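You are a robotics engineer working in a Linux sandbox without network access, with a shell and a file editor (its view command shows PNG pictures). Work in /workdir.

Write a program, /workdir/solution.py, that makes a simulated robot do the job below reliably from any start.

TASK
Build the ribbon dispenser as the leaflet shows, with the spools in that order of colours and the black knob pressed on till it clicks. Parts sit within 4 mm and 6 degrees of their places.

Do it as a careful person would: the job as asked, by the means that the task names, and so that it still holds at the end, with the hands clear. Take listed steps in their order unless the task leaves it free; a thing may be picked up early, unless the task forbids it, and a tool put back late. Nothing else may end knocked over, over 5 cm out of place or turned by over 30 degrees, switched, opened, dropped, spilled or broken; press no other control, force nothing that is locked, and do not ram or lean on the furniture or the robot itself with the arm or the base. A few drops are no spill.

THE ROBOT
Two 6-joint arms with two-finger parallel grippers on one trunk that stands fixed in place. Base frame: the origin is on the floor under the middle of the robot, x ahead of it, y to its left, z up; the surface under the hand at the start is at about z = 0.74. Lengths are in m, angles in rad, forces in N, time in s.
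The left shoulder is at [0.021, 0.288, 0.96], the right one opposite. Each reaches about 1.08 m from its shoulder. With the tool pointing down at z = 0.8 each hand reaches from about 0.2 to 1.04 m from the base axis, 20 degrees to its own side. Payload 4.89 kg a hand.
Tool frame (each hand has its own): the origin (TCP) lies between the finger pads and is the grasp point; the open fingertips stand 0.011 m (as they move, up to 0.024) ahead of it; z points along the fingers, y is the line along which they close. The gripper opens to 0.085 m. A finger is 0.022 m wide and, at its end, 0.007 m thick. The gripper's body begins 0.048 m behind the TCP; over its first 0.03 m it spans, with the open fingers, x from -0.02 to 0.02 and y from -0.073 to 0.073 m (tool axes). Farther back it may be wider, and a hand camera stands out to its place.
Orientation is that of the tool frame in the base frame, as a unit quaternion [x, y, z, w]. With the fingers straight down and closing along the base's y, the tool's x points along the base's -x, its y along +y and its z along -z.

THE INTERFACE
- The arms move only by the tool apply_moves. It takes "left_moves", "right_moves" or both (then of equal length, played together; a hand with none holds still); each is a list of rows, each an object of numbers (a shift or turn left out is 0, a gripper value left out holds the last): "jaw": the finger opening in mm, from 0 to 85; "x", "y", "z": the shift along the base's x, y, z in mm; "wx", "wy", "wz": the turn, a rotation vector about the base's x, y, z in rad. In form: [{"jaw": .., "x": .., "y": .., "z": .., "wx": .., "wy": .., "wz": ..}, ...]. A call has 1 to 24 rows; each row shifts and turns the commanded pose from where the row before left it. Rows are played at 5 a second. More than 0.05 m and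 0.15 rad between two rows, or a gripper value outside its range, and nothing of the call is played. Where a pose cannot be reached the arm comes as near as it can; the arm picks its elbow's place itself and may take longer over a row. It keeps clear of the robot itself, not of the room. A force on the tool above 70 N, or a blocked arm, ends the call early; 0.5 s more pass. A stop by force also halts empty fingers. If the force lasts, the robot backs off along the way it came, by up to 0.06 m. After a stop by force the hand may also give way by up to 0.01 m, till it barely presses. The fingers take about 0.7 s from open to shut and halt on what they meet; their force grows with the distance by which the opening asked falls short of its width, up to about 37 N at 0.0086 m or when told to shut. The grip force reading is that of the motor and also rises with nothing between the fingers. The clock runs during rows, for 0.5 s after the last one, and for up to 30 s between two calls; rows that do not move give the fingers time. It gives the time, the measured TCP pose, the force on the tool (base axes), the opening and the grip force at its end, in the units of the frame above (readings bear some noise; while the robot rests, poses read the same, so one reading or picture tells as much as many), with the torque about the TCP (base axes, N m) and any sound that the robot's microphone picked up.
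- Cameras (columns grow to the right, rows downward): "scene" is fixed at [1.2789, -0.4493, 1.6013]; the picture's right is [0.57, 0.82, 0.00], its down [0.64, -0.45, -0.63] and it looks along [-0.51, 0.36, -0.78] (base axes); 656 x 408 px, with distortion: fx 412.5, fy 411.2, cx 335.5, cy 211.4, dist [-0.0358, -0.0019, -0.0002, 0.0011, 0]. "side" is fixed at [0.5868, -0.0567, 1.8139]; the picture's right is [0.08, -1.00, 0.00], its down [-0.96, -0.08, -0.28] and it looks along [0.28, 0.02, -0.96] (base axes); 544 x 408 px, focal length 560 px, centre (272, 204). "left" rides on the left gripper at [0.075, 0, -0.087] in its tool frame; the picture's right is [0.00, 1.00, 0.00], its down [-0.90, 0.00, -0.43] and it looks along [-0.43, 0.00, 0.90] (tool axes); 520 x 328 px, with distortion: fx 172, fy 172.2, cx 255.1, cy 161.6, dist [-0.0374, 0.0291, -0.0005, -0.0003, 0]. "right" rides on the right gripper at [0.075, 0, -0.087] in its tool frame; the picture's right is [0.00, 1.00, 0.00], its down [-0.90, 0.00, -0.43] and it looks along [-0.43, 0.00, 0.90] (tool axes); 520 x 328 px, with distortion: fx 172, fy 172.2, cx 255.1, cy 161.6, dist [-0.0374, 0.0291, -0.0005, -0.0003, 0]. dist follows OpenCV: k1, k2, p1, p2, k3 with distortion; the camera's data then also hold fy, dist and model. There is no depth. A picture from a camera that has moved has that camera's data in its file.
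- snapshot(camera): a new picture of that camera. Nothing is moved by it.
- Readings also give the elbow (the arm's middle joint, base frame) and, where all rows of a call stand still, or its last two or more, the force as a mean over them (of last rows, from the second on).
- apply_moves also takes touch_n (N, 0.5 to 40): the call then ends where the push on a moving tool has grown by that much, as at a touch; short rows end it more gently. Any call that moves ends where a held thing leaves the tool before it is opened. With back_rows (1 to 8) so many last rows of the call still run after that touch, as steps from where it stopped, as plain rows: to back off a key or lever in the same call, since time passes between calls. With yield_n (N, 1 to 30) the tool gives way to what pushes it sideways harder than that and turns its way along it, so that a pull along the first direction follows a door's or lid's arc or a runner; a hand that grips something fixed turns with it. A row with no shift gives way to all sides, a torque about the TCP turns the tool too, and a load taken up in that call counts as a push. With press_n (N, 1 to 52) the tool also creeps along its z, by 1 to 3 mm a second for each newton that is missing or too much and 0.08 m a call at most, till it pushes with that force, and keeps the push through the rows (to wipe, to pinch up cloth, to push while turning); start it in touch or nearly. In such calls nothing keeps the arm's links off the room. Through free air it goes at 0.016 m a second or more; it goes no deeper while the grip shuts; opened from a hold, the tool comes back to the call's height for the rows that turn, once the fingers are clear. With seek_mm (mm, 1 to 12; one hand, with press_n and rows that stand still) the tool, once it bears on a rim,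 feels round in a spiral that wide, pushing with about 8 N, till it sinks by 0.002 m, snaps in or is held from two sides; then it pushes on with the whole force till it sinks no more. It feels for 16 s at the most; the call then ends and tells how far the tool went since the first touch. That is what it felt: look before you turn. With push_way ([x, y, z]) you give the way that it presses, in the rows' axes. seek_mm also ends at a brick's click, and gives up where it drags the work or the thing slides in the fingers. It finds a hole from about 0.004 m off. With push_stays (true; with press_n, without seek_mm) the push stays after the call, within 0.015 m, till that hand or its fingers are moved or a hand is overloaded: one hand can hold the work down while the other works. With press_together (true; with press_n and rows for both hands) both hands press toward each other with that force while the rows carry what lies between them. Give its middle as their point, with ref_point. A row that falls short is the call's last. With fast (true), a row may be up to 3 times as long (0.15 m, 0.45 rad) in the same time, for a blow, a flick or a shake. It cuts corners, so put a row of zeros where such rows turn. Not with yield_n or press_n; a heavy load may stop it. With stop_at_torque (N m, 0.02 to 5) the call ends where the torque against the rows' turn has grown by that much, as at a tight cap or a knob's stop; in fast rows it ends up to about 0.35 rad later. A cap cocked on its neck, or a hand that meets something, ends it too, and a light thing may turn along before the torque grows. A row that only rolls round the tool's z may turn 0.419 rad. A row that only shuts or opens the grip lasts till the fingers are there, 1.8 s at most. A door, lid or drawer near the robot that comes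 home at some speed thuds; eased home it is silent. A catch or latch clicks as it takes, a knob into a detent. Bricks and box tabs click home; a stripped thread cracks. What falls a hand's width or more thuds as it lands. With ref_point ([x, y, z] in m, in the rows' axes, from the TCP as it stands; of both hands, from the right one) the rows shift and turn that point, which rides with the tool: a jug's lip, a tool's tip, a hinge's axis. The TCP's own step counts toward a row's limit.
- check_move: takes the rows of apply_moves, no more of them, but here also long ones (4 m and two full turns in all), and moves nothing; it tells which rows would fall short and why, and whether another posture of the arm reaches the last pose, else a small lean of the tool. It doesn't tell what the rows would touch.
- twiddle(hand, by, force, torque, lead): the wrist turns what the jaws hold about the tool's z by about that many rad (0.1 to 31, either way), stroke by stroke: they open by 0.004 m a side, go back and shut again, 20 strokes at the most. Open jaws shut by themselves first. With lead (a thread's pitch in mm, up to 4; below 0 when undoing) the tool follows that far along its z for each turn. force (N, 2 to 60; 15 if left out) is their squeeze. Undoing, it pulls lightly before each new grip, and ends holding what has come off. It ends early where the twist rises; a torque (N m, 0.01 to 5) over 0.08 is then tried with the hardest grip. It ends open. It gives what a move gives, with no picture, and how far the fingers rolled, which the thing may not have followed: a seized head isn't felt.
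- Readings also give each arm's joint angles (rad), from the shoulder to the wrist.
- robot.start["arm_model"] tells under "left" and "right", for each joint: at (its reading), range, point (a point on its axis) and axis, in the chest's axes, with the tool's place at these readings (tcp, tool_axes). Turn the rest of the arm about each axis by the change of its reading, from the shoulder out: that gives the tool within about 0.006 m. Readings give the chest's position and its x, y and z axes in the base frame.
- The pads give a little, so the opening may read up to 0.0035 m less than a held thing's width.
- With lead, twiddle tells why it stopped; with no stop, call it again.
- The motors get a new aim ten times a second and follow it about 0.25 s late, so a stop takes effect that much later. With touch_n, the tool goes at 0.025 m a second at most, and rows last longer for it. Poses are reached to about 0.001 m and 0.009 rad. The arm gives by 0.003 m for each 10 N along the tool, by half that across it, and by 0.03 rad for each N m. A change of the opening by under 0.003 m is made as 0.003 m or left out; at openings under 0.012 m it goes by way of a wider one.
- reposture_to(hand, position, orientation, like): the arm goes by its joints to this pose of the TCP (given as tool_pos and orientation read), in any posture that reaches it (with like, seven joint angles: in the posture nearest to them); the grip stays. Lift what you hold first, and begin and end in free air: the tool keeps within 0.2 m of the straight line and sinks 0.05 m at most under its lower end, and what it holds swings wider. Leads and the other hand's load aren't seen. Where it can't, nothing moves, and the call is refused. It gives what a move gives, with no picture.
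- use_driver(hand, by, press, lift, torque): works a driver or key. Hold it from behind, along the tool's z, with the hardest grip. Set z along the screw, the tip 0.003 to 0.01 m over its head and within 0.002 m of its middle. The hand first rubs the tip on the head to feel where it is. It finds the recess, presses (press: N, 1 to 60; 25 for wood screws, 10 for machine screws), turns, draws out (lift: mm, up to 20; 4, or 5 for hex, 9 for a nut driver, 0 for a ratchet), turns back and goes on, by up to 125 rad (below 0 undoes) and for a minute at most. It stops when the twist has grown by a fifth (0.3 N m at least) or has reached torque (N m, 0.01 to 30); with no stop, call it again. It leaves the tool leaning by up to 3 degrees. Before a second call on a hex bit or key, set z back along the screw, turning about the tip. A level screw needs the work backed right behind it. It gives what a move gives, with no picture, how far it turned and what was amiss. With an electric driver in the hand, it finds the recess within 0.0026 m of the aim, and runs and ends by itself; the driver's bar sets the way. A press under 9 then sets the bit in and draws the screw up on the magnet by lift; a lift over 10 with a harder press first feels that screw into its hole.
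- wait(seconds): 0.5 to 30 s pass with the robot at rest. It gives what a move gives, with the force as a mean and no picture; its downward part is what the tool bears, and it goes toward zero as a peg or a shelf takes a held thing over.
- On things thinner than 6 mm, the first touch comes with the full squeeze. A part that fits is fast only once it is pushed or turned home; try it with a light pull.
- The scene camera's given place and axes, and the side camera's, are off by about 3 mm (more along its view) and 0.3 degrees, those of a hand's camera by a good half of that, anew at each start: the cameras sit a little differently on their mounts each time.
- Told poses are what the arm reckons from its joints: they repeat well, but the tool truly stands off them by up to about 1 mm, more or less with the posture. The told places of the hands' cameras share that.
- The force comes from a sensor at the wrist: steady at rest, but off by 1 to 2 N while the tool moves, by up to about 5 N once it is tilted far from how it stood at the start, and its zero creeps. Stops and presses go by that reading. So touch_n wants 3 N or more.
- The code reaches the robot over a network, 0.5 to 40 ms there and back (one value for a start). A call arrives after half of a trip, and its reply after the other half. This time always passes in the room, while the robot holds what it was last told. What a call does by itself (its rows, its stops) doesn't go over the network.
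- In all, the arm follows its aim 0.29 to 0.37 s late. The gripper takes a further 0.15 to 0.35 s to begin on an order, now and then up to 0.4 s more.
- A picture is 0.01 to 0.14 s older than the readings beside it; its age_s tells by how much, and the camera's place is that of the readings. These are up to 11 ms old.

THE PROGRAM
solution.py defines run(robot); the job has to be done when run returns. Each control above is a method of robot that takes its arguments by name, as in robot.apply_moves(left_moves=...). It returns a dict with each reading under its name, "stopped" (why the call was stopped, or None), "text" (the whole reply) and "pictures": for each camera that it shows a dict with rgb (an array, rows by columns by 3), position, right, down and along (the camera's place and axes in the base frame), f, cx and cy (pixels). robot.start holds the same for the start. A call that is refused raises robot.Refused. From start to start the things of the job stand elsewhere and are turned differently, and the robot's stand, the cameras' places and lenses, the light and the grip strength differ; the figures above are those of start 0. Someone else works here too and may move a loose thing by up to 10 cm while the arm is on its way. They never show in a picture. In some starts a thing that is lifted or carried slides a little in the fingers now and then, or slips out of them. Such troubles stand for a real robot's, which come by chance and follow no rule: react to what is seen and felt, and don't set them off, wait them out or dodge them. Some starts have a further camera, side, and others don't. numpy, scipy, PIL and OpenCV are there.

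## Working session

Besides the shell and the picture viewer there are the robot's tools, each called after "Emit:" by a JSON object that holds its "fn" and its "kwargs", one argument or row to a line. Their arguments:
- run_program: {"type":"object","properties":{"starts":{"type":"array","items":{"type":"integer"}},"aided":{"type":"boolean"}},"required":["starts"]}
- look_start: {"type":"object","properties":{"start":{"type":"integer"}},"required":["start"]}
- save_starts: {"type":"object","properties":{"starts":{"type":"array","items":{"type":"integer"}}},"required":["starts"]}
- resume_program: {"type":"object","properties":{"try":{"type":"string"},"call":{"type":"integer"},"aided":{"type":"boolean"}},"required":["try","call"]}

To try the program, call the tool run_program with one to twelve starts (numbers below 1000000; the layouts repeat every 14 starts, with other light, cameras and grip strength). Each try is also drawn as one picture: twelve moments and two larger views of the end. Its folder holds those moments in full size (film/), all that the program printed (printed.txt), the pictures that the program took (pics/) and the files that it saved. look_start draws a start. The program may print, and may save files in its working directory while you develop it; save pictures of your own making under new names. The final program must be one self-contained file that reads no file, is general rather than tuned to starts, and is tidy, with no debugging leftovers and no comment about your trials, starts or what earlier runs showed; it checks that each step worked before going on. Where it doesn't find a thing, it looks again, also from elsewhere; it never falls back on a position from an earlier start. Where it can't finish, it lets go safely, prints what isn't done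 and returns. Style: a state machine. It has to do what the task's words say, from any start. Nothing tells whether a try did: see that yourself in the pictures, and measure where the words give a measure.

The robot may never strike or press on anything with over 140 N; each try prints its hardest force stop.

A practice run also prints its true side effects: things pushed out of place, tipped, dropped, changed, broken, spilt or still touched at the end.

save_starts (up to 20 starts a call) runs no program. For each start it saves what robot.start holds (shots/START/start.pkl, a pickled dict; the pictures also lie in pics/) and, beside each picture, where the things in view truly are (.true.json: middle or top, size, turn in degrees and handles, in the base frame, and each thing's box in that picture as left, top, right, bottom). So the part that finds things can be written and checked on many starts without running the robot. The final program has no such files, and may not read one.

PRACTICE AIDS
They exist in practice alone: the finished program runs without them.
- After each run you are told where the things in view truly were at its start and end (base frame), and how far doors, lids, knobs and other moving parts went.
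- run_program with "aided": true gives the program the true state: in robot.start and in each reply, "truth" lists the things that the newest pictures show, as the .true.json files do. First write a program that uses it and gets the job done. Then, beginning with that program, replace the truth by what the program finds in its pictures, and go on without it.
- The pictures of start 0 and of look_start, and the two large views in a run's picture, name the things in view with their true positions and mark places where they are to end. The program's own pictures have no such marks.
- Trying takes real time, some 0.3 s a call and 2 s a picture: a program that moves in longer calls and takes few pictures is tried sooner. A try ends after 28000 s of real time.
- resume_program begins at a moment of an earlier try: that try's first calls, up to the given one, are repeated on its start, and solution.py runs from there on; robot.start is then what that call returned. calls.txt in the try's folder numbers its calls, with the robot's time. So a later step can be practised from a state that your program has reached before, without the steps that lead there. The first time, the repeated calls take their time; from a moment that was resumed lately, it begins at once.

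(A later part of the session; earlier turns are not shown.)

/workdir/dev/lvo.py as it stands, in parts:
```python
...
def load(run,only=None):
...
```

Emit:
{"fn": "run_program", "kwargs": {
  "starts": [166,167,168,169,170,171,172,173,174,175,176,177]
}}

```text
start 166: the program ran to its end; ended at 904 s after 532 calls; force stops 0; side effects: none; picture: runs/040_start166/film.png
truly, at the start (base frame, m): dispenser base middle [0.837, -0.008, 0.755], turned -75.0 degrees; purple satin spool middle [0.752, 0.353, 0.757], turned -92.0 degrees; teal satin spool middle [0.785, 0.18, 0.756], turned 50.0 degrees; yellow satin spool middle [0.854, 0.409, 0.757], turned -85.0 degrees; pink satin spool middle [0.749, 0.269, 0.757], turned -92.0 degrees; red satin spool middle [0.887, 0.307, 0.755], turned -169.0 degrees; beech cheek middle [0.857, -0.182, 0.777], turned -90.0 degrees; beech cheek middle [0.857, -0.242, 0.777], turned -90.0 degrees; spindle middle [0.776, -0.262, 0.76], turned 0.0 degrees; brass guide bar middle [0.722, -0.262, 0.76], turned -180.0 degrees; end knob middle [0.833, -0.326, 0.756], turned 68.0 degrees; spool board middle [0.792, 0.31, 0.743], turned -92.0 degrees; frame board middle [0.807, -0.267, 0.749], turned -90.0 degrees
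truly, at the end (base frame, m): dispenser base middle [0.766, -0.01, 0.755], turned -90.0 degrees; purple satin spool middle [0.782, 0.042, 0.786], turned 0.0 degrees; teal satin spool middle [0.782, 0.016, 0.785], turned 180.0 degrees; yellow satin spool middle [0.783, -0.01, 0.785], turned 180.0 degrees; pink satin spool middle [0.782, -0.035, 0.785], turned 0.0 degrees; red satin spool middle [0.782, -0.062, 0.785], turned 0.0 degrees; beech cheek middle [0.766, 0.06, 0.777], turned -90.0 degrees; beech cheek middle [0.767, -0.08, 0.777], turned -90.0 degrees; spindle middle [0.782, -0.01, 0.785], turned 0.0 degrees; brass guide bar middle [0.736, -0.009, 0.778], turned 0.0 degrees; end knob middle [0.782, 0.078, 0.785], turned -180.0 degrees
The ribbon dispenser is built.

start 167: the program ran to its end; ended at 967 s after 572 calls; force stops 0; side effects: none; picture: runs/040_start167/film.png
truly, at the start (base frame, m): dispenser base middle [0.767, -0.106, 0.755], turned 178.0 degrees; purple satin spool middle [0.789, 0.292, 0.757], turned 98.0 degrees; teal satin spool middle [0.865, 0.112, 0.757], turned -21.0 degrees; yellow satin spool middle [0.861, 0.283, 0.757], turned -93.0 degrees; pink satin spool middle [0.738, 0.126, 0.757], turned -96.0 degrees; red satin spool middle [0.84, 0.208, 0.757], turned 153.0 degrees; beech cheek middle [0.841, -0.265, 0.777], turned -86.0 degrees; beech cheek middle [0.846, -0.325, 0.777], turned -86.0 degrees; spindle middle [0.766, -0.351, 0.76], turned 4.0 degrees; brass guide bar middle [0.713, -0.355, 0.76], turned -176.0 degrees; end knob middle [0.944, -0.47, 0.75], turned 30.0 degrees; spool board middle [0.815, 0.201, 0.743], turned -93.0 degrees; frame board middle [0.798, -0.353, 0.749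], turned -86.0 degrees
truly, at the end (base frame, m): dispenser base middle [0.79, -0.057, 0.755], turned -90.0 degrees; purple satin spool middle [0.807, -0.005, 0.785], turned 180.0 degrees; teal satin spool middle [0.807, -0.031, 0.786], turned 0.0 degrees; yellow satin spool middle [0.807, -0.057, 0.785], turned 0.0 degrees; pink satin spool middle [0.808, -0.083, 0.786], turned 0.0 degrees; red satin spool middle [0.807, -0.109, 0.785], turned 0.0 degrees; beech cheek middle [0.792, -0.127, 0.777], turned -90.0 degrees; beech cheek middle [0.792, 0.013, 0.777], turned -90.0 degrees; spindle middle [0.808, -0.058, 0.785], turned 0.0 degrees; brass guide bar middle [0.762, -0.057, 0.778], turned 0.0 degrees; end knob middle [0.808, 0.03, 0.785], turned 180.0 degrees
The ribbon dispenser is built.

start 168: the program ran to its end; ended at 876 s after 550 calls; force stops 0; side effects: none; picture: runs/040_start168/film.png
truly, at the start (base frame, m): dispenser base middle [0.86, -0.036, 0.755], turned -37.0 degrees; purple satin spool middle [0.796, 0.323, 0.757], turned -57.0 degrees; teal satin spool middle [0.852, 0.141, 0.757], turned -79.0 degrees; yellow satin spool middle [0.888, 0.361, 0.757], turned 167.0 degrees; pink satin spool middle [0.76, 0.208, 0.755], turned 63.0 degrees; red satin spool middle [0.909, 0.23, 0.757], turned -5.0 degrees; beech cheek middle [0.915, -0.232, 0.777], turned -90.0 degrees; beech cheek middle [0.915, -0.292, 0.777], turned -90.0 degrees; spindle middle [0.834, -0.312, 0.76], turned 0.0 degrees; brass guide bar middle [0.78, -0.312, 0.76], turned 180.0 degrees; end knob middle [0.965, -0.426, 0.756], turned 131.0 degrees; spool board middle [0.852, 0.253, 0.743], turned -90.0 degrees; frame board middle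 [0.865, -0.317, 0.749], turned -90.0 degrees
truly, at the end (base frame, m): dispenser base middle [0.766, -0.031, 0.755], turned -90.0 degrees; purple satin spool middle [0.784, 0.021, 0.785], turned -180.0 degrees; teal satin spool middle [0.784, -0.005, 0.786], turned 0.0 degrees; yellow satin spool middle [0.784, -0.031, 0.785], turned 0.0 degrees; pink satin spool middle [0.782, -0.057, 0.785], turned -180.0 degrees; red satin spool middle [0.784, -0.083, 0.785], turned -180.0 degrees; beech cheek middle [0.767, 0.039, 0.777], turned -90.0 degrees; beech cheek middle [0.768, -0.101, 0.777], turned -90.0 degrees; spindle middle [0.783, -0.032, 0.785], turned 0.0 degrees; brass guide bar middle [0.737, -0.031, 0.778], turned 0.0 degrees; end knob middle [0.783, 0.056, 0.785], turned -180.0 degrees
The ribbon dispenser is built.

start 169: the program ran to its end; ended at 948 s after 589 calls; force stops 0; side effects: none; picture: runs/040_start169/film.png
truly, at the start (base frame, m): dispenser base middle [0.85, -0.004, 0.755], turned -123.0 degrees; purple satin spool middle [0.759, 0.358, 0.757], turned -90.0 degrees; teal satin spool middle [0.788, 0.177, 0.755], turned -164.0 degrees; yellow satin spool middle [0.88, 0.397, 0.757], turned -86.0 degrees; pink satin spool middle [0.758, 0.274, 0.757], turned -90.0 degrees; red satin spool middle [0.889, 0.254, 0.756], turned 125.0 degrees; beech cheek middle [0.849, -0.172, 0.777], turned -88.0 degrees; beech cheek middle [0.85, -0.232, 0.777], turned -88.0 degrees; spindle middle [0.77, -0.255, 0.76], turned 2.0 degrees; brass guide bar middle [0.716, -0.256, 0.76], turned -178.0 degrees; end knob middle [0.981, -0.303, 0.75], turned -173.0 degrees; spool board middle [0.801, 0.315, 0.743],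 turned -90.0 degrees; frame board middle [0.801, -0.259, 0.749], turned -88.0 degrees
truly, at the end (base frame, m): dispenser base middle [0.764, 0.01, 0.755], turned -90.0 degrees; purple satin spool middle [0.782, 0.062, 0.786], turned 180.0 degrees; teal satin spool middle [0.781, 0.037, 0.785], turned 0.0 degrees; yellow satin spool middle [0.782, 0.011, 0.785], turned 180.0 degrees; pink satin spool middle [0.781, -0.015, 0.786], turned 0.0 degrees; red satin spool middle [0.781, -0.042, 0.785], turned 0.0 degrees; beech cheek middle [0.765, -0.059, 0.777], turned -90.0 degrees; beech cheek middle [0.766, 0.08, 0.777], turned -90.0 degrees; spindle middle [0.781, 0.01, 0.785], turned 0.0 degrees; brass guide bar middle [0.735, 0.01, 0.778], turned 0.0 degrees; end knob middle [0.782, 0.097, 0.785], turned 0.0 degrees
The ribbon dispenser is built.

start 170: the program ran to its end; ended at 884 s after 525 calls; force stops 0; side effects: none; picture: runs/040_start170/film.png
truly, at the start (base frame, m): dispenser base middle [0.803, -0.048, 0.755], turned -87.0 degrees; purple satin spool middle [0.775, 0.291, 0.757], turned -80.0 degrees; teal satin spool middle [0.787, 0.099, 0.754], turned -75.0 degrees; yellow satin spool middle [0.788, 0.364, 0.757], turned 16.0 degrees; pink satin spool middle [0.87, 0.104, 0.751], turned 121.0 degrees; red satin spool middle [0.918, 0.257, 0.755], turned 153.0 degrees; beech cheek middle [0.857, -0.232, 0.777], turned -90.0 degrees; beech cheek middle [0.857, -0.292, 0.777], turned -90.0 degrees; spindle middle [0.776, -0.312, 0.76], turned 0.0 degrees; brass guide bar middle [0.722, -0.312, 0.76], turned -180.0 degrees; end knob middle [0.661, -0.294, 0.75], turned 62.0 degrees; frame board middle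 [0.807, -0.317, 0.749], turned -90.0 degrees; spool board middle [0.824, 0.257, 0.743], turned -80.0 degrees
truly, at the end (base frame, m): dispenser base middle [0.804, -0.049, 0.755], turned -87.0 degrees; purple satin spool middle [0.818, 0.005, 0.786], turned 3.0 degrees; teal satin spool middle [0.818, -0.021, 0.786], turned 3.0 degrees; yellow satin spool middle [0.821, -0.047, 0.785], turned -177.0 degrees; pink satin spool middle [0.823, -0.073, 0.786], turned -177.0 degrees; red satin spool middle [0.824, -0.1, 0.785], turned 3.0 degrees; beech cheek middle [0.801, 0.021, 0.777], turned -87.0 degrees; beech cheek middle [0.809, -0.118, 0.777], turned -87.0 degrees; spindle middle [0.821, -0.048, 0.785], turned 3.0 degrees; brass guide bar middle [0.775, -0.05, 0.778], turned 3.0 degrees; end knob middle [0.816, 0.04, 0.785], turned -177.0 degrees
The ribbon dispenser is built.

start 171: the program ran to its end; ended at 922 s after 556 calls; force stops 0; side effects: none; picture: runs/040_start171/film.png
truly, at the start (base frame, m): dispenser base middle [0.837, -0.081, 0.755], turned 156.0 degrees; purple satin spool middle [0.76, 0.245, 0.757], turned -90.0 degrees; teal satin spool middle [0.822, 0.061, 0.755], turned 13.0 degrees; yellow satin spool middle [0.844, 0.287, 0.757], turned -90.0 degrees; pink satin spool middle [0.711, 0.101, 0.756], turned 125.0 degrees; red satin spool middle [0.844, 0.203, 0.757], turned -90.0 degrees; beech cheek middle [0.823, -0.288, 0.777], turned -80.0 degrees; beech cheek middle [0.834, -0.347, 0.777], turned -80.0 degrees; spindle middle [0.757, -0.381, 0.76], turned 10.0 degrees; brass guide bar middle [0.704, -0.39, 0.76], turned -170.0 degrees; end knob middle [0.984, -0.451, 0.75], turned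 -69.0 degrees; frame board middle [0.789, -0.38, 0.749], turned -80.0 degrees; spool board middle [0.802, 0.203, 0.743], turned -90.0 degrees
truly, at the end (base frame, m): dispenser base middle [0.766, -0.103, 0.755], turned -90.0 degrees; purple satin spool middle [0.782, -0.051, 0.785], turned 0.0 degrees; teal satin spool middle [0.782, -0.077, 0.786], turned -180.0 degrees; yellow satin spool middle [0.783, -0.103, 0.785], turned 0.0 degrees; pink satin spool middle [0.782, -0.128, 0.785], turned 0.0 degrees; red satin spool middle [0.783, -0.155, 0.785], turned -180.0 degrees; beech cheek middle [0.767, -0.033, 0.777], turned -90.0 degrees; beech cheek middle [0.767, -0.173, 0.777], turned -90.0 degrees; spindle middle [0.783, -0.103, 0.785], turned 0.0 degrees; brass guide bar middle [0.737, -0.103, 0.778], turned 0.0 degrees; end knob middle [0.783, -0.015, 0.785], turned 0.0 degrees
The ribbon dispenser is built.

start 172: the program ran to its end; ended at 1206 s after 704 calls; force stops 0; side effects: none; picture: runs/040_start172/film.png
truly, at the start (base frame, m): dispenser base middle [0.824, -0.044, 0.755], turned 18.0 degrees; purple satin spool middle [0.773, 0.291, 0.757], turned -93.0 degrees; teal satin spool middle [0.845, 0.148, 0.757], turned 97.0 degrees; yellow satin spool middle [0.828, 0.36, 0.757], turned 15.0 degrees; pink satin spool middle [0.723, 0.177, 0.757], turned -179.0 degrees; red satin spool middle [0.919, 0.265, 0.754], turned -60.0 degrees; beech cheek middle [0.844, -0.237, 0.777], turned -100.0 degrees; beech cheek middle [0.834, -0.296, 0.777], turned -100.0 degrees; spindle middle [0.751, -0.302, 0.76], turned -10.0 degrees; brass guide bar middle [0.697, -0.292, 0.76], turned 170.0 degrees; end knob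 middle [0.866, -0.352, 0.756], turned -134.0 degrees; frame board middle [0.78, -0.312, 0.749], turned -100.0 degrees; spool board middle [0.812, 0.247, 0.743], turned -93.0 degrees
truly, at the end (base frame, m): dispenser base middle [0.766, -0.027, 0.755], turned -90.0 degrees; purple satin spool middle [0.784, 0.026, 0.785], turned 0.0 degrees; teal satin spool middle [0.782, -0.001, 0.786], turned -180.0 degrees; yellow satin spool middle [0.783, -0.026, 0.785], turned 180.0 degrees; pink satin spool middle [0.784, -0.052, 0.786], turned 0.0 degrees; red satin spool middle [0.783, -0.079, 0.785], turned -180.0 degrees; beech cheek middle [0.767, 0.043, 0.777], turned -90.0 degrees; beech cheek middle [0.767, -0.096, 0.777], turned -90.0 degrees; spindle middle [0.783, -0.027, 0.785], turned 0.0 degrees; brass guide bar middle [0.737, -0.026, 0.778], turned 0.0 degrees; end knob middle [0.783, 0.061, 0.785], turned 0.0 degrees
The ribbon dispenser is built.

start 173: the program ran to its end; ended at 900 s after 548 calls; force stops 0; side effects: none; picture: runs/040_start173/film.png
truly, at the start (base frame, m): dispenser base middle [0.838, 0.03, 0.755], turned -107.0 degrees; purple satin spool middle [0.804, 0.399, 0.757], turned -67.0 degrees; teal satin spool middle [0.894, 0.219, 0.757], turned -90.0 degrees; yellow satin spool middle [0.901, 0.379, 0.757], turned 8.0 degrees; pink satin spool middle [0.777, 0.187, 0.757], turned 3.0 degrees; red satin spool middle [0.983, 0.296, 0.751], turned -11.0 degrees; beech cheek middle [0.884, -0.177, 0.777], turned -91.0 degrees; beech cheek middle [0.883, -0.237, 0.777], turned -91.0 degrees; spindle middle [0.802, -0.255, 0.76], turned -1.0 degrees; brass guide bar middle [0.748, -0.254, 0.76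], turned 179.0 degrees; end knob middle [1.025, -0.294, 0.75], turned -156.0 degrees; spool board middle [0.852, 0.303, 0.743], turned -90.0 degrees; frame board middle [0.833, -0.261, 0.749], turned -91.0 degrees
truly, at the end (base frame, m): dispenser base middle [0.765, 0.008, 0.755], turned -90.0 degrees; purple satin spool middle [0.784, 0.06, 0.786], turned 180.0 degrees; teal satin spool middle [0.782, 0.034, 0.785], turned 0.0 degrees; yellow satin spool middle [0.783, 0.008, 0.785], turned 179.0 degrees; pink satin spool middle [0.781, -0.018, 0.786], turned 0.0 degrees; red satin spool middle [0.782, -0.045, 0.786], turned 0.0 degrees; beech cheek middle [0.767, 0.077, 0.777], turned -90.0 degrees; beech cheek middle [0.766, -0.062, 0.777], turned -90.0 degrees; spindle middle [0.782, 0.007, 0.785], turned -1.0 degrees; brass guide bar middle [0.736, 0.008, 0.778], turned 0.0 degrees; end knob middle [0.783, 0.095, 0.785], turned -1.0 degrees
The ribbon dispenser is built.

start 174: the program ran to its end; ended at 897 s after 543 calls; force stops 0; side effects: none; picture: runs/040_start174/film.png
truly, at the start (base frame, m): dispenser base middle [0.887, -0.028, 0.755], turned -30.0 degrees; purple satin spool middle [0.815, 0.358, 0.757], turned -118.0 degrees; teal satin spool middle [0.896, 0.151, 0.754], turned -92.0 degrees; yellow satin spool middle [0.899, 0.379, 0.757], turned -87.0 degrees; pink satin spool middle [0.8, 0.145, 0.754], turned 27.0 degrees; red satin spool middle [0.952, 0.299, 0.755], turned 167.0 degrees; beech cheek middle [0.913, -0.189, 0.777], turned -87.0 degrees; beech cheek middle [0.916, -0.249, 0.777], turned -87.0 degrees; spindle middle [0.836, -0.273, 0.76], turned 3.0 degrees; brass guide bar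 middle [0.782, -0.275, 0.76], turned -177.0 degrees; end knob middle [0.72, -0.26, 0.75], turned 65.0 degrees; frame board middle [0.867, -0.276, 0.749], turned -87.0 degrees; spool board middle [0.86, 0.293, 0.743], turned -87.0 degrees
truly, at the end (base frame, m): dispenser base middle [0.766, 0.03, 0.755], turned -89.0 degrees; purple satin spool middle [0.783, 0.082, 0.785], turned 1.0 degrees; teal satin spool middle [0.782, 0.056, 0.786], turned 1.0 degrees; yellow satin spool middle [0.784, 0.03, 0.786], turned -180.0 degrees; pink satin spool middle [0.784, 0.004, 0.786], turned -179.0 degrees; red satin spool middle [0.784, -0.022, 0.785], turned 1.0 degrees; beech cheek middle [0.767, 0.1, 0.777], turned -89.0 degrees; beech cheek middle [0.768, -0.041, 0.777], turned -89.0 degrees; spindle middle [0.783, 0.029, 0.785], turned 1.0 degrees; brass guide bar middle [0.737, 0.029, 0.778], turned 1.0 degrees; end knob middle [0.782, 0.117, 0.785], turned -179.0 degrees
The ribbon dispenser is built.

start 175: the program ran to its end; ended at 1056 s after 652 calls; force stops 0; side effects: none; picture: runs/040_start175/film.png
truly, at the start (base frame, m): dispenser base middle [0.86, -0.017, 0.755], turned -180.0 degrees; purple satin spool middle [0.798, 0.339, 0.757], turned -127.0 degrees; teal satin spool middle [0.911, 0.21, 0.757], turned 75.0 degrees; yellow satin spool middle [0.877, 0.367, 0.757], turned -102.0 degrees; pink satin spool middle [0.78, 0.225, 0.757], turned -163.0 degrees; red satin spool middle [0.985, 0.272, 0.751], turned 178.0 degrees; beech cheek middle [0.907, -0.182, 0.777], turned -90.0 degrees; beech cheek middle [0.907, -0.242, 0.777], turned -90.0 degrees; spindle middle [0.826, -0.262, 0.76], turned 0.0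 degrees; brass guide bar middle [0.772, -0.262, 0.76], turned -180.0 degrees; end knob middle [0.977, -0.322, 0.753], turned -160.0 degrees; frame board middle [0.857, -0.267, 0.749], turned -90.0 degrees
truly, at the end (base frame, m): dispenser base middle [0.765, 0.002, 0.755], turned -91.0 degrees; purple satin spool middle [0.783, 0.054, 0.785], turned -1.0 degrees; teal satin spool middle [0.781, 0.028, 0.786], turned 0.0 degrees; yellow satin spool middle [0.782, 0.002, 0.786], turned -1.0 degrees; pink satin spool middle [0.781, -0.024, 0.785], turned 179.0 degrees; red satin spool middle [0.781, -0.05, 0.785], turned -1.0 degrees; beech cheek middle [0.767, 0.072, 0.777], turned -91.0 degrees; beech cheek middle [0.765, -0.068, 0.777], turned -91.0 degrees; spindle middle [0.781, 0.002, 0.785], turned -1.0 degrees; brass guide bar middle [0.735, 0.002, 0.778], turned -1.0 degrees; end knob middle [0.783, 0.09, 0.785], turned 179.0 degrees
The ribbon dispenser is built.

start 176: the program ran to its end; ended at 905 s after 541 calls; force stops 0; side effects: none; picture: runs/040_start176/film.png
truly, at the start (base frame, m): dispenser base middle [0.79, 0.012, 0.755], turned -41.0 degrees; purple satin spool middle [0.76, 0.345, 0.757], turned -90.0 degrees; teal satin spool middle [0.85, 0.168, 0.755], turned -139.0 degrees; yellow satin spool middle [0.775, 0.417, 0.757], turned 10.0 degrees; pink satin spool middle [0.759, 0.237, 0.757], turned -157.0 degrees; red satin spool middle [0.873, 0.282, 0.757], turned -86.0 degrees; beech cheek middle [0.85, -0.178, 0.777], turned -91.0 degrees; beech cheek middle [0.849, -0.238, 0.777], turned -91.0 degrees; spindle middle [0.768, -0.257, 0.76], turned -1.0 degrees; brass guide bar middle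 [0.714, -0.256, 0.76], turned 179.0 degrees; end knob middle [0.893, -0.358, 0.756], turned 138.0 degrees; frame board middle [0.799, -0.262, 0.749], turned -91.0 degrees; spool board middle [0.802, 0.303, 0.743], turned -90.0 degrees
truly, at the end (base frame, m): dispenser base middle [0.767, 0.0, 0.755], turned -89.0 degrees; purple satin spool middle [0.782, 0.052, 0.785], turned 1.0 degrees; teal satin spool middle [0.785, 0.027, 0.786], turned 1.0 degrees; yellow satin spool middle [0.785, 0.001, 0.786], turned -179.0 degrees; pink satin spool middle [0.785, -0.025, 0.785], turned -179.0 degrees; red satin spool middle [0.786, -0.052, 0.785], turned -179.0 degrees; beech cheek middle [0.767, 0.07, 0.777], turned -89.0 degrees; beech cheek middle [0.769, -0.07, 0.777], turned -89.0 degrees; spindle middle [0.784, 0.0, 0.785], turned 1.0 degrees; brass guide bar middle [0.738, -0.001, 0.778], turned 1.0 degrees; end knob middle [0.783, 0.087, 0.785], turned -179.0 degrees
The ribbon dispenser is built.

start 177: the program ran to its end; ended at 983 s after 581 calls; force stops 0; side effects: none; picture: runs/040_start177/film.png
truly, at the start (base frame, m): dispenser base middle [0.905, -0.067, 0.755], turned -25.0 degrees; purple satin spool middle [0.825, 0.303, 0.757], turned 30.0 degrees; teal satin spool middle [0.818, 0.207, 0.757], turned 45.0 degrees; yellow satin spool middle [0.93, 0.368, 0.757], turned 149.0 degrees; pink satin spool middle [0.768, 0.08, 0.751], turned -169.0 degrees; red satin spool middle [0.954, 0.267, 0.754], turned -176.0 degrees; beech cheek middle [0.904, -0.234, 0.777], turned -94.0 degrees; beech cheek middle [0.899, -0.294, 0.777], turned -94.0 degrees; spindle middle [0.817, -0.308, 0.76], turned -4.0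 degrees; brass guide bar middle [0.763, -0.304, 0.76], turned 176.0 degrees; end knob middle [1.042, -0.305, 0.75], turned -82.0 degrees; spool board middle [0.852, 0.253, 0.743], turned -90.0 degrees
truly, at the end (base frame, m): dispenser base middle [0.767, -0.072, 0.755], turned -88.0 degrees; purple satin spool middle [0.781, -0.02, 0.786], turned 1.0 degrees; teal satin spool middle [0.782, -0.046, 0.785], turned 2.0 degrees; yellow satin spool middle [0.783, -0.071, 0.785], turned 1.0 degrees; pink satin spool middle [0.783, -0.097, 0.786], turned -178.0 degrees; red satin spool middle [0.784, -0.123, 0.785], turned 1.0 degrees; beech cheek middle [0.766, -0.002, 0.777], turned -88.0 degrees; beech cheek middle [0.769, -0.142, 0.777], turned -89.0 degrees; spindle middle [0.784, -0.072, 0.785], turned 1.0 degrees; brass guide bar middle [0.737, -0.073, 0.778], turned 1.0 degrees; end knob middle [0.781, 0.016, 0.785], turned -178.0 degrees
The ribbon dispenser is built.
```

```bash
cd /workdir; cmp solution.py dev/old/final_e.py && cmp solution.py runs/040_start166/solution.py && echo same; ls runs/040_start172; head -5 runs/040_start172/calls.txt | cut -c1-200; for d in runs/040_*; do echo "$d snap:$(grep -c -i 'snap\b\|heard.*snap' $d/calls.txt) thud:$(grep -c thud $d/calls.txt) left:$(grep -c 'left the tool' $d/calls.txt)"; done
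cat > /tmp/v.py <<'E'
import numpy as np
# base x,y,yaw; purple,teal,yellow,pink,red,left cheek,right cheek,spindle,bar,knob (x,y)
D={166:((766,-10,-90),782,42,782,16,783,-10,782,-35,782,-62,766,60,767,-80,782,-10,736,-9,782,78),
167:((790,-57,-90),807,-5,807,-31,807,-57,808,-83,807,-109,792,13,792,-127,808,-58,762,-57,808,30),
168:((766,-31,-90),784,21,784,-5,784,-31,782,-57,784,-83,767,39,768,-101,783,-32,737,-31,783,56),
169:((764,10,-90),782,62,781,37,782,11,781,-15,781,-42,766,80,765,-59,781,10,735,10,782,97),
170:((804,-49,-87),818,5,818,-21,821,-47,823,-73,824,-100,801,21,809,-118,821,-48,775,-50,816,40),
171:((766,-103,-90),782,-51,782,-77,783,-103,782,-128,783,-155,767,-33,767,-173,783,-103,737,-103,783,-15),
172:((766,-27,-90),784,26,782,-1,783,-26,784,-52,783,-79,767,43,767,-96,783,-27,737,-26,783,61),
173:((765,8,-90),784,60,782,34,783,8,781,-18,782,-45,767,77,766,-62,782,7,736,8,783,95),
174:((766,30,-89),783,82,782,56,784,30,784,4,784,-22,767,100,768,-41,783,29,737,29,782,117),
175:((765,2,-91),783,54,781,28,782,2,781,-24,781,-50,767,72,765,-68,781,2,735,2,783,90),
176:((767,0,-89),782,52,785,27,785,1,785,-25,786,-52,767,70,769,-70,784,0,738,-1,783,87),
177:((767,-72,-88),781,-20,782,-46,783,-71,783,-97,784,-123,766,-2,769,-142,784,-72,737,-73,781,16)}
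N=np.array([(17,52.4),(17,26.2),(17,0),(17,-26.2),(17,-52.4),(.7,70.2),(.7,-70.2),(17,0),(-29.2,0),(17,87.5)])
for k,(b,*p) in D.items():
    a=np.radians(b[2]+90); R=np.array([[np.cos(a),-np.sin(a)],[np.sin(a),np.cos(a)]])
    print(k,np.linalg.norm((np.reshape(p,(-1,2))-b[:2])@R-N,axis=1).max().round(1))
E
python3 /tmp/v.py
```

```text
same
calls.txt
film
film.png
pics
printed.txt
solution.py
1 0.3 s snapshot
2 2.8 s apply_moves
3 4.6 s apply_moves
4 4.7 s snapshot
5 6.3 s apply_moves
runs/040_start166 snap:0 thud:0 left:0
runs/040_start167 snap:0 thud:0 left:0
runs/040_start168 snap:0 thud:0 left:0
runs/040_start169 snap:0 thud:0 left:0
runs/040_start170 snap:0 thud:0 left:0
runs/040_start171 snap:0 thud:0 left:0
runs/040_start172 snap:0 thud:0 left:0
runs/040_start173 snap:0 thud:0 left:0
runs/040_start174 snap:0 thud:0 left:0
runs/040_start175 snap:0 thud:0 left:0
runs/040_start176 snap:0 thud:0 left:0
runs/040_start177 snap:0 thud:0 left:0
166 1.6
167 1.4
168 1.3
169 1.4
170 1.9
171 1.6
172 1.6
173 2.0
174 1.5
175 1.5
176 1.5
177 2.0
```

View /workdir/runs/040_start172/film.png

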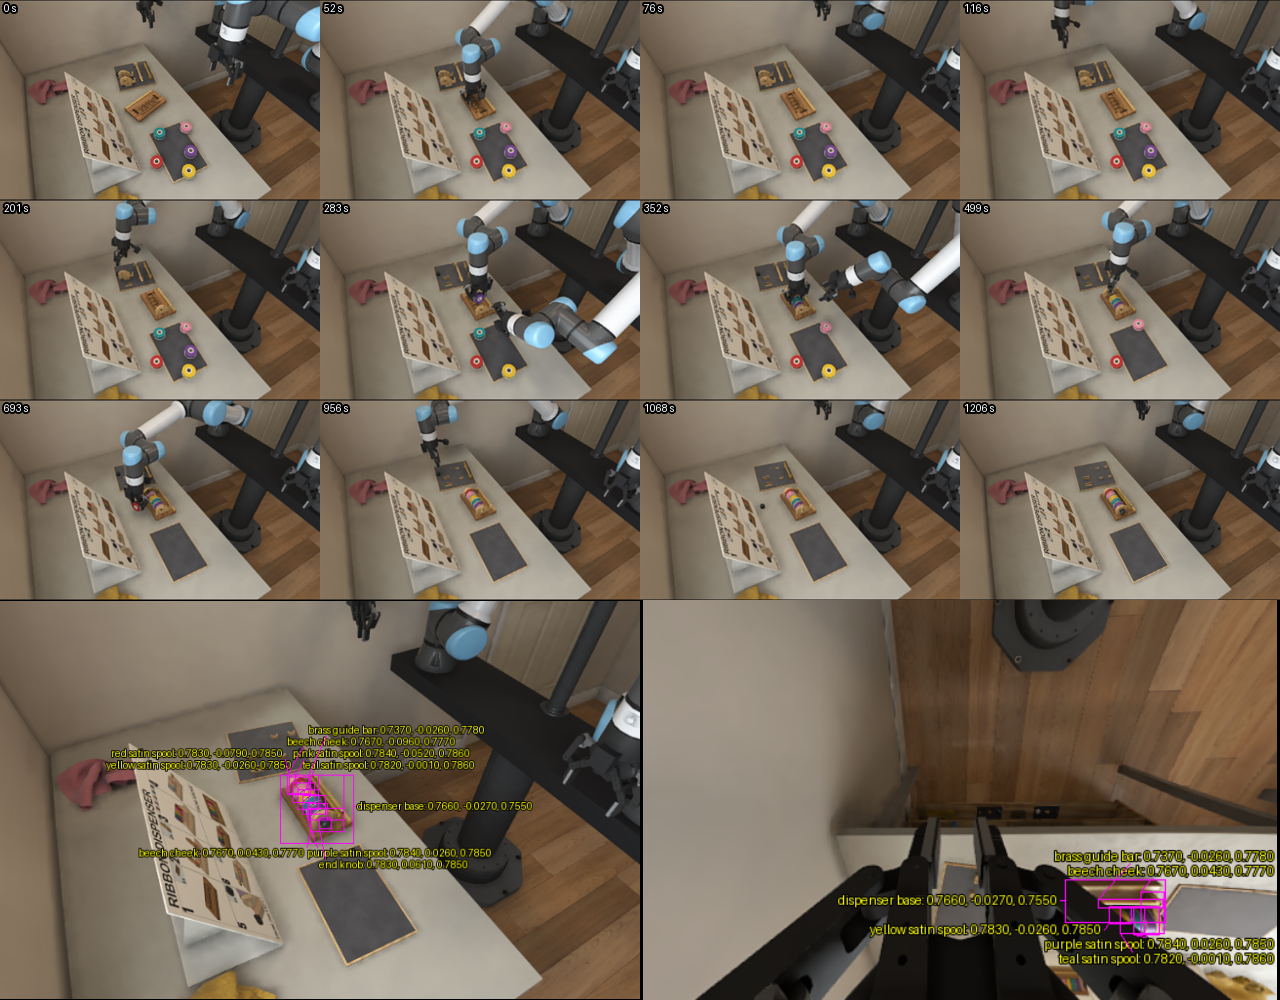

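```bash
cd /workdir; ls runs/040_start172/pics | head -4; cat > /tmp/v2.py <<'E'
import glob,json,numpy as np
for d in sorted(glob.glob('/workdir/runs/040_*')):
    J=[(f.split('/')[-1],json.load(open(f))) for f in sorted(glob.glob(d+'/pics/*.json')) if 'true' not in f]
    hi=[(n,j['position'][2]) for n,j in J if 'position' in j and 'left' in n and j['position'][2]>1.0 and j['position'][2]<1.07 and j['position'][1]>0.05]
    print(d[-3:],len(J),'high left views:',[n[:3] for n,z in hi])
E
python3 /tmp/v2.py; python3 - <<'E'
for s in (166,172,175):
    L=[l.split() for l in open('/workdir/runs/040_start%d/calls.txt'%s)]
    t=[float(l[1]) for l in L]
    print(s,sum(l[3]=='snapshot' for l in L),[(i+1,round(a),round(b-a)) for i,(a,b) in enumerate(zip(t,t[1:])) if b-a>14])
E
```

```text
000_left.json
000_left.png
000_right.json
000_right.png
166 163 high left views: ['005', '007', '009', '071', '073', '076']
167 178 high left views: ['004', '007', '069', '071', '273', '275']
168 163 high left views: ['004', '007', '009', '069', '071', '074']
169 172 high left views: ['004', '007', '009', '030', '035', '095', '097', '099']
170 156 high left views: ['004', '007', '009', '057', '059', '062']
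171 165 high left views: ['005', '007', '070', '072']
172 222 high left views: ['004', '007', '009', '070', '072', '075', '342', '344', '346', '415', '417', '419', '484', '488', '637', '639', '641']
173 162 high left views: ['004', '007', '009', '069', '071', '074']
174 170 high left views: ['004', '007', '009', '051', '056', '102', '104', '106']
175 205 high left views: ['005', '007', '009', '071', '073', '076', '509', '511', '513', '601', '603', '605', '641', '645']
176 163 high left views: ['004', '007', '009', '070', '072', '075']
177 178 high left views: ['004', '007', '009', '071', '073', '076', '232', '234', '237']
166 159 [(17, 20, 24), (70, 126, 32), (424, 695, 20), (444, 743, 16)]
172 218 [(17, 19, 21), (69, 120, 32), (318, 481, 18), (502, 816, 32), (600, 1024, 15)]
175 201 [(17, 20, 20), (70, 120, 32), (449, 699, 15), (477, 750, 16), (489, 784, 17), (566, 905, 15)]
```

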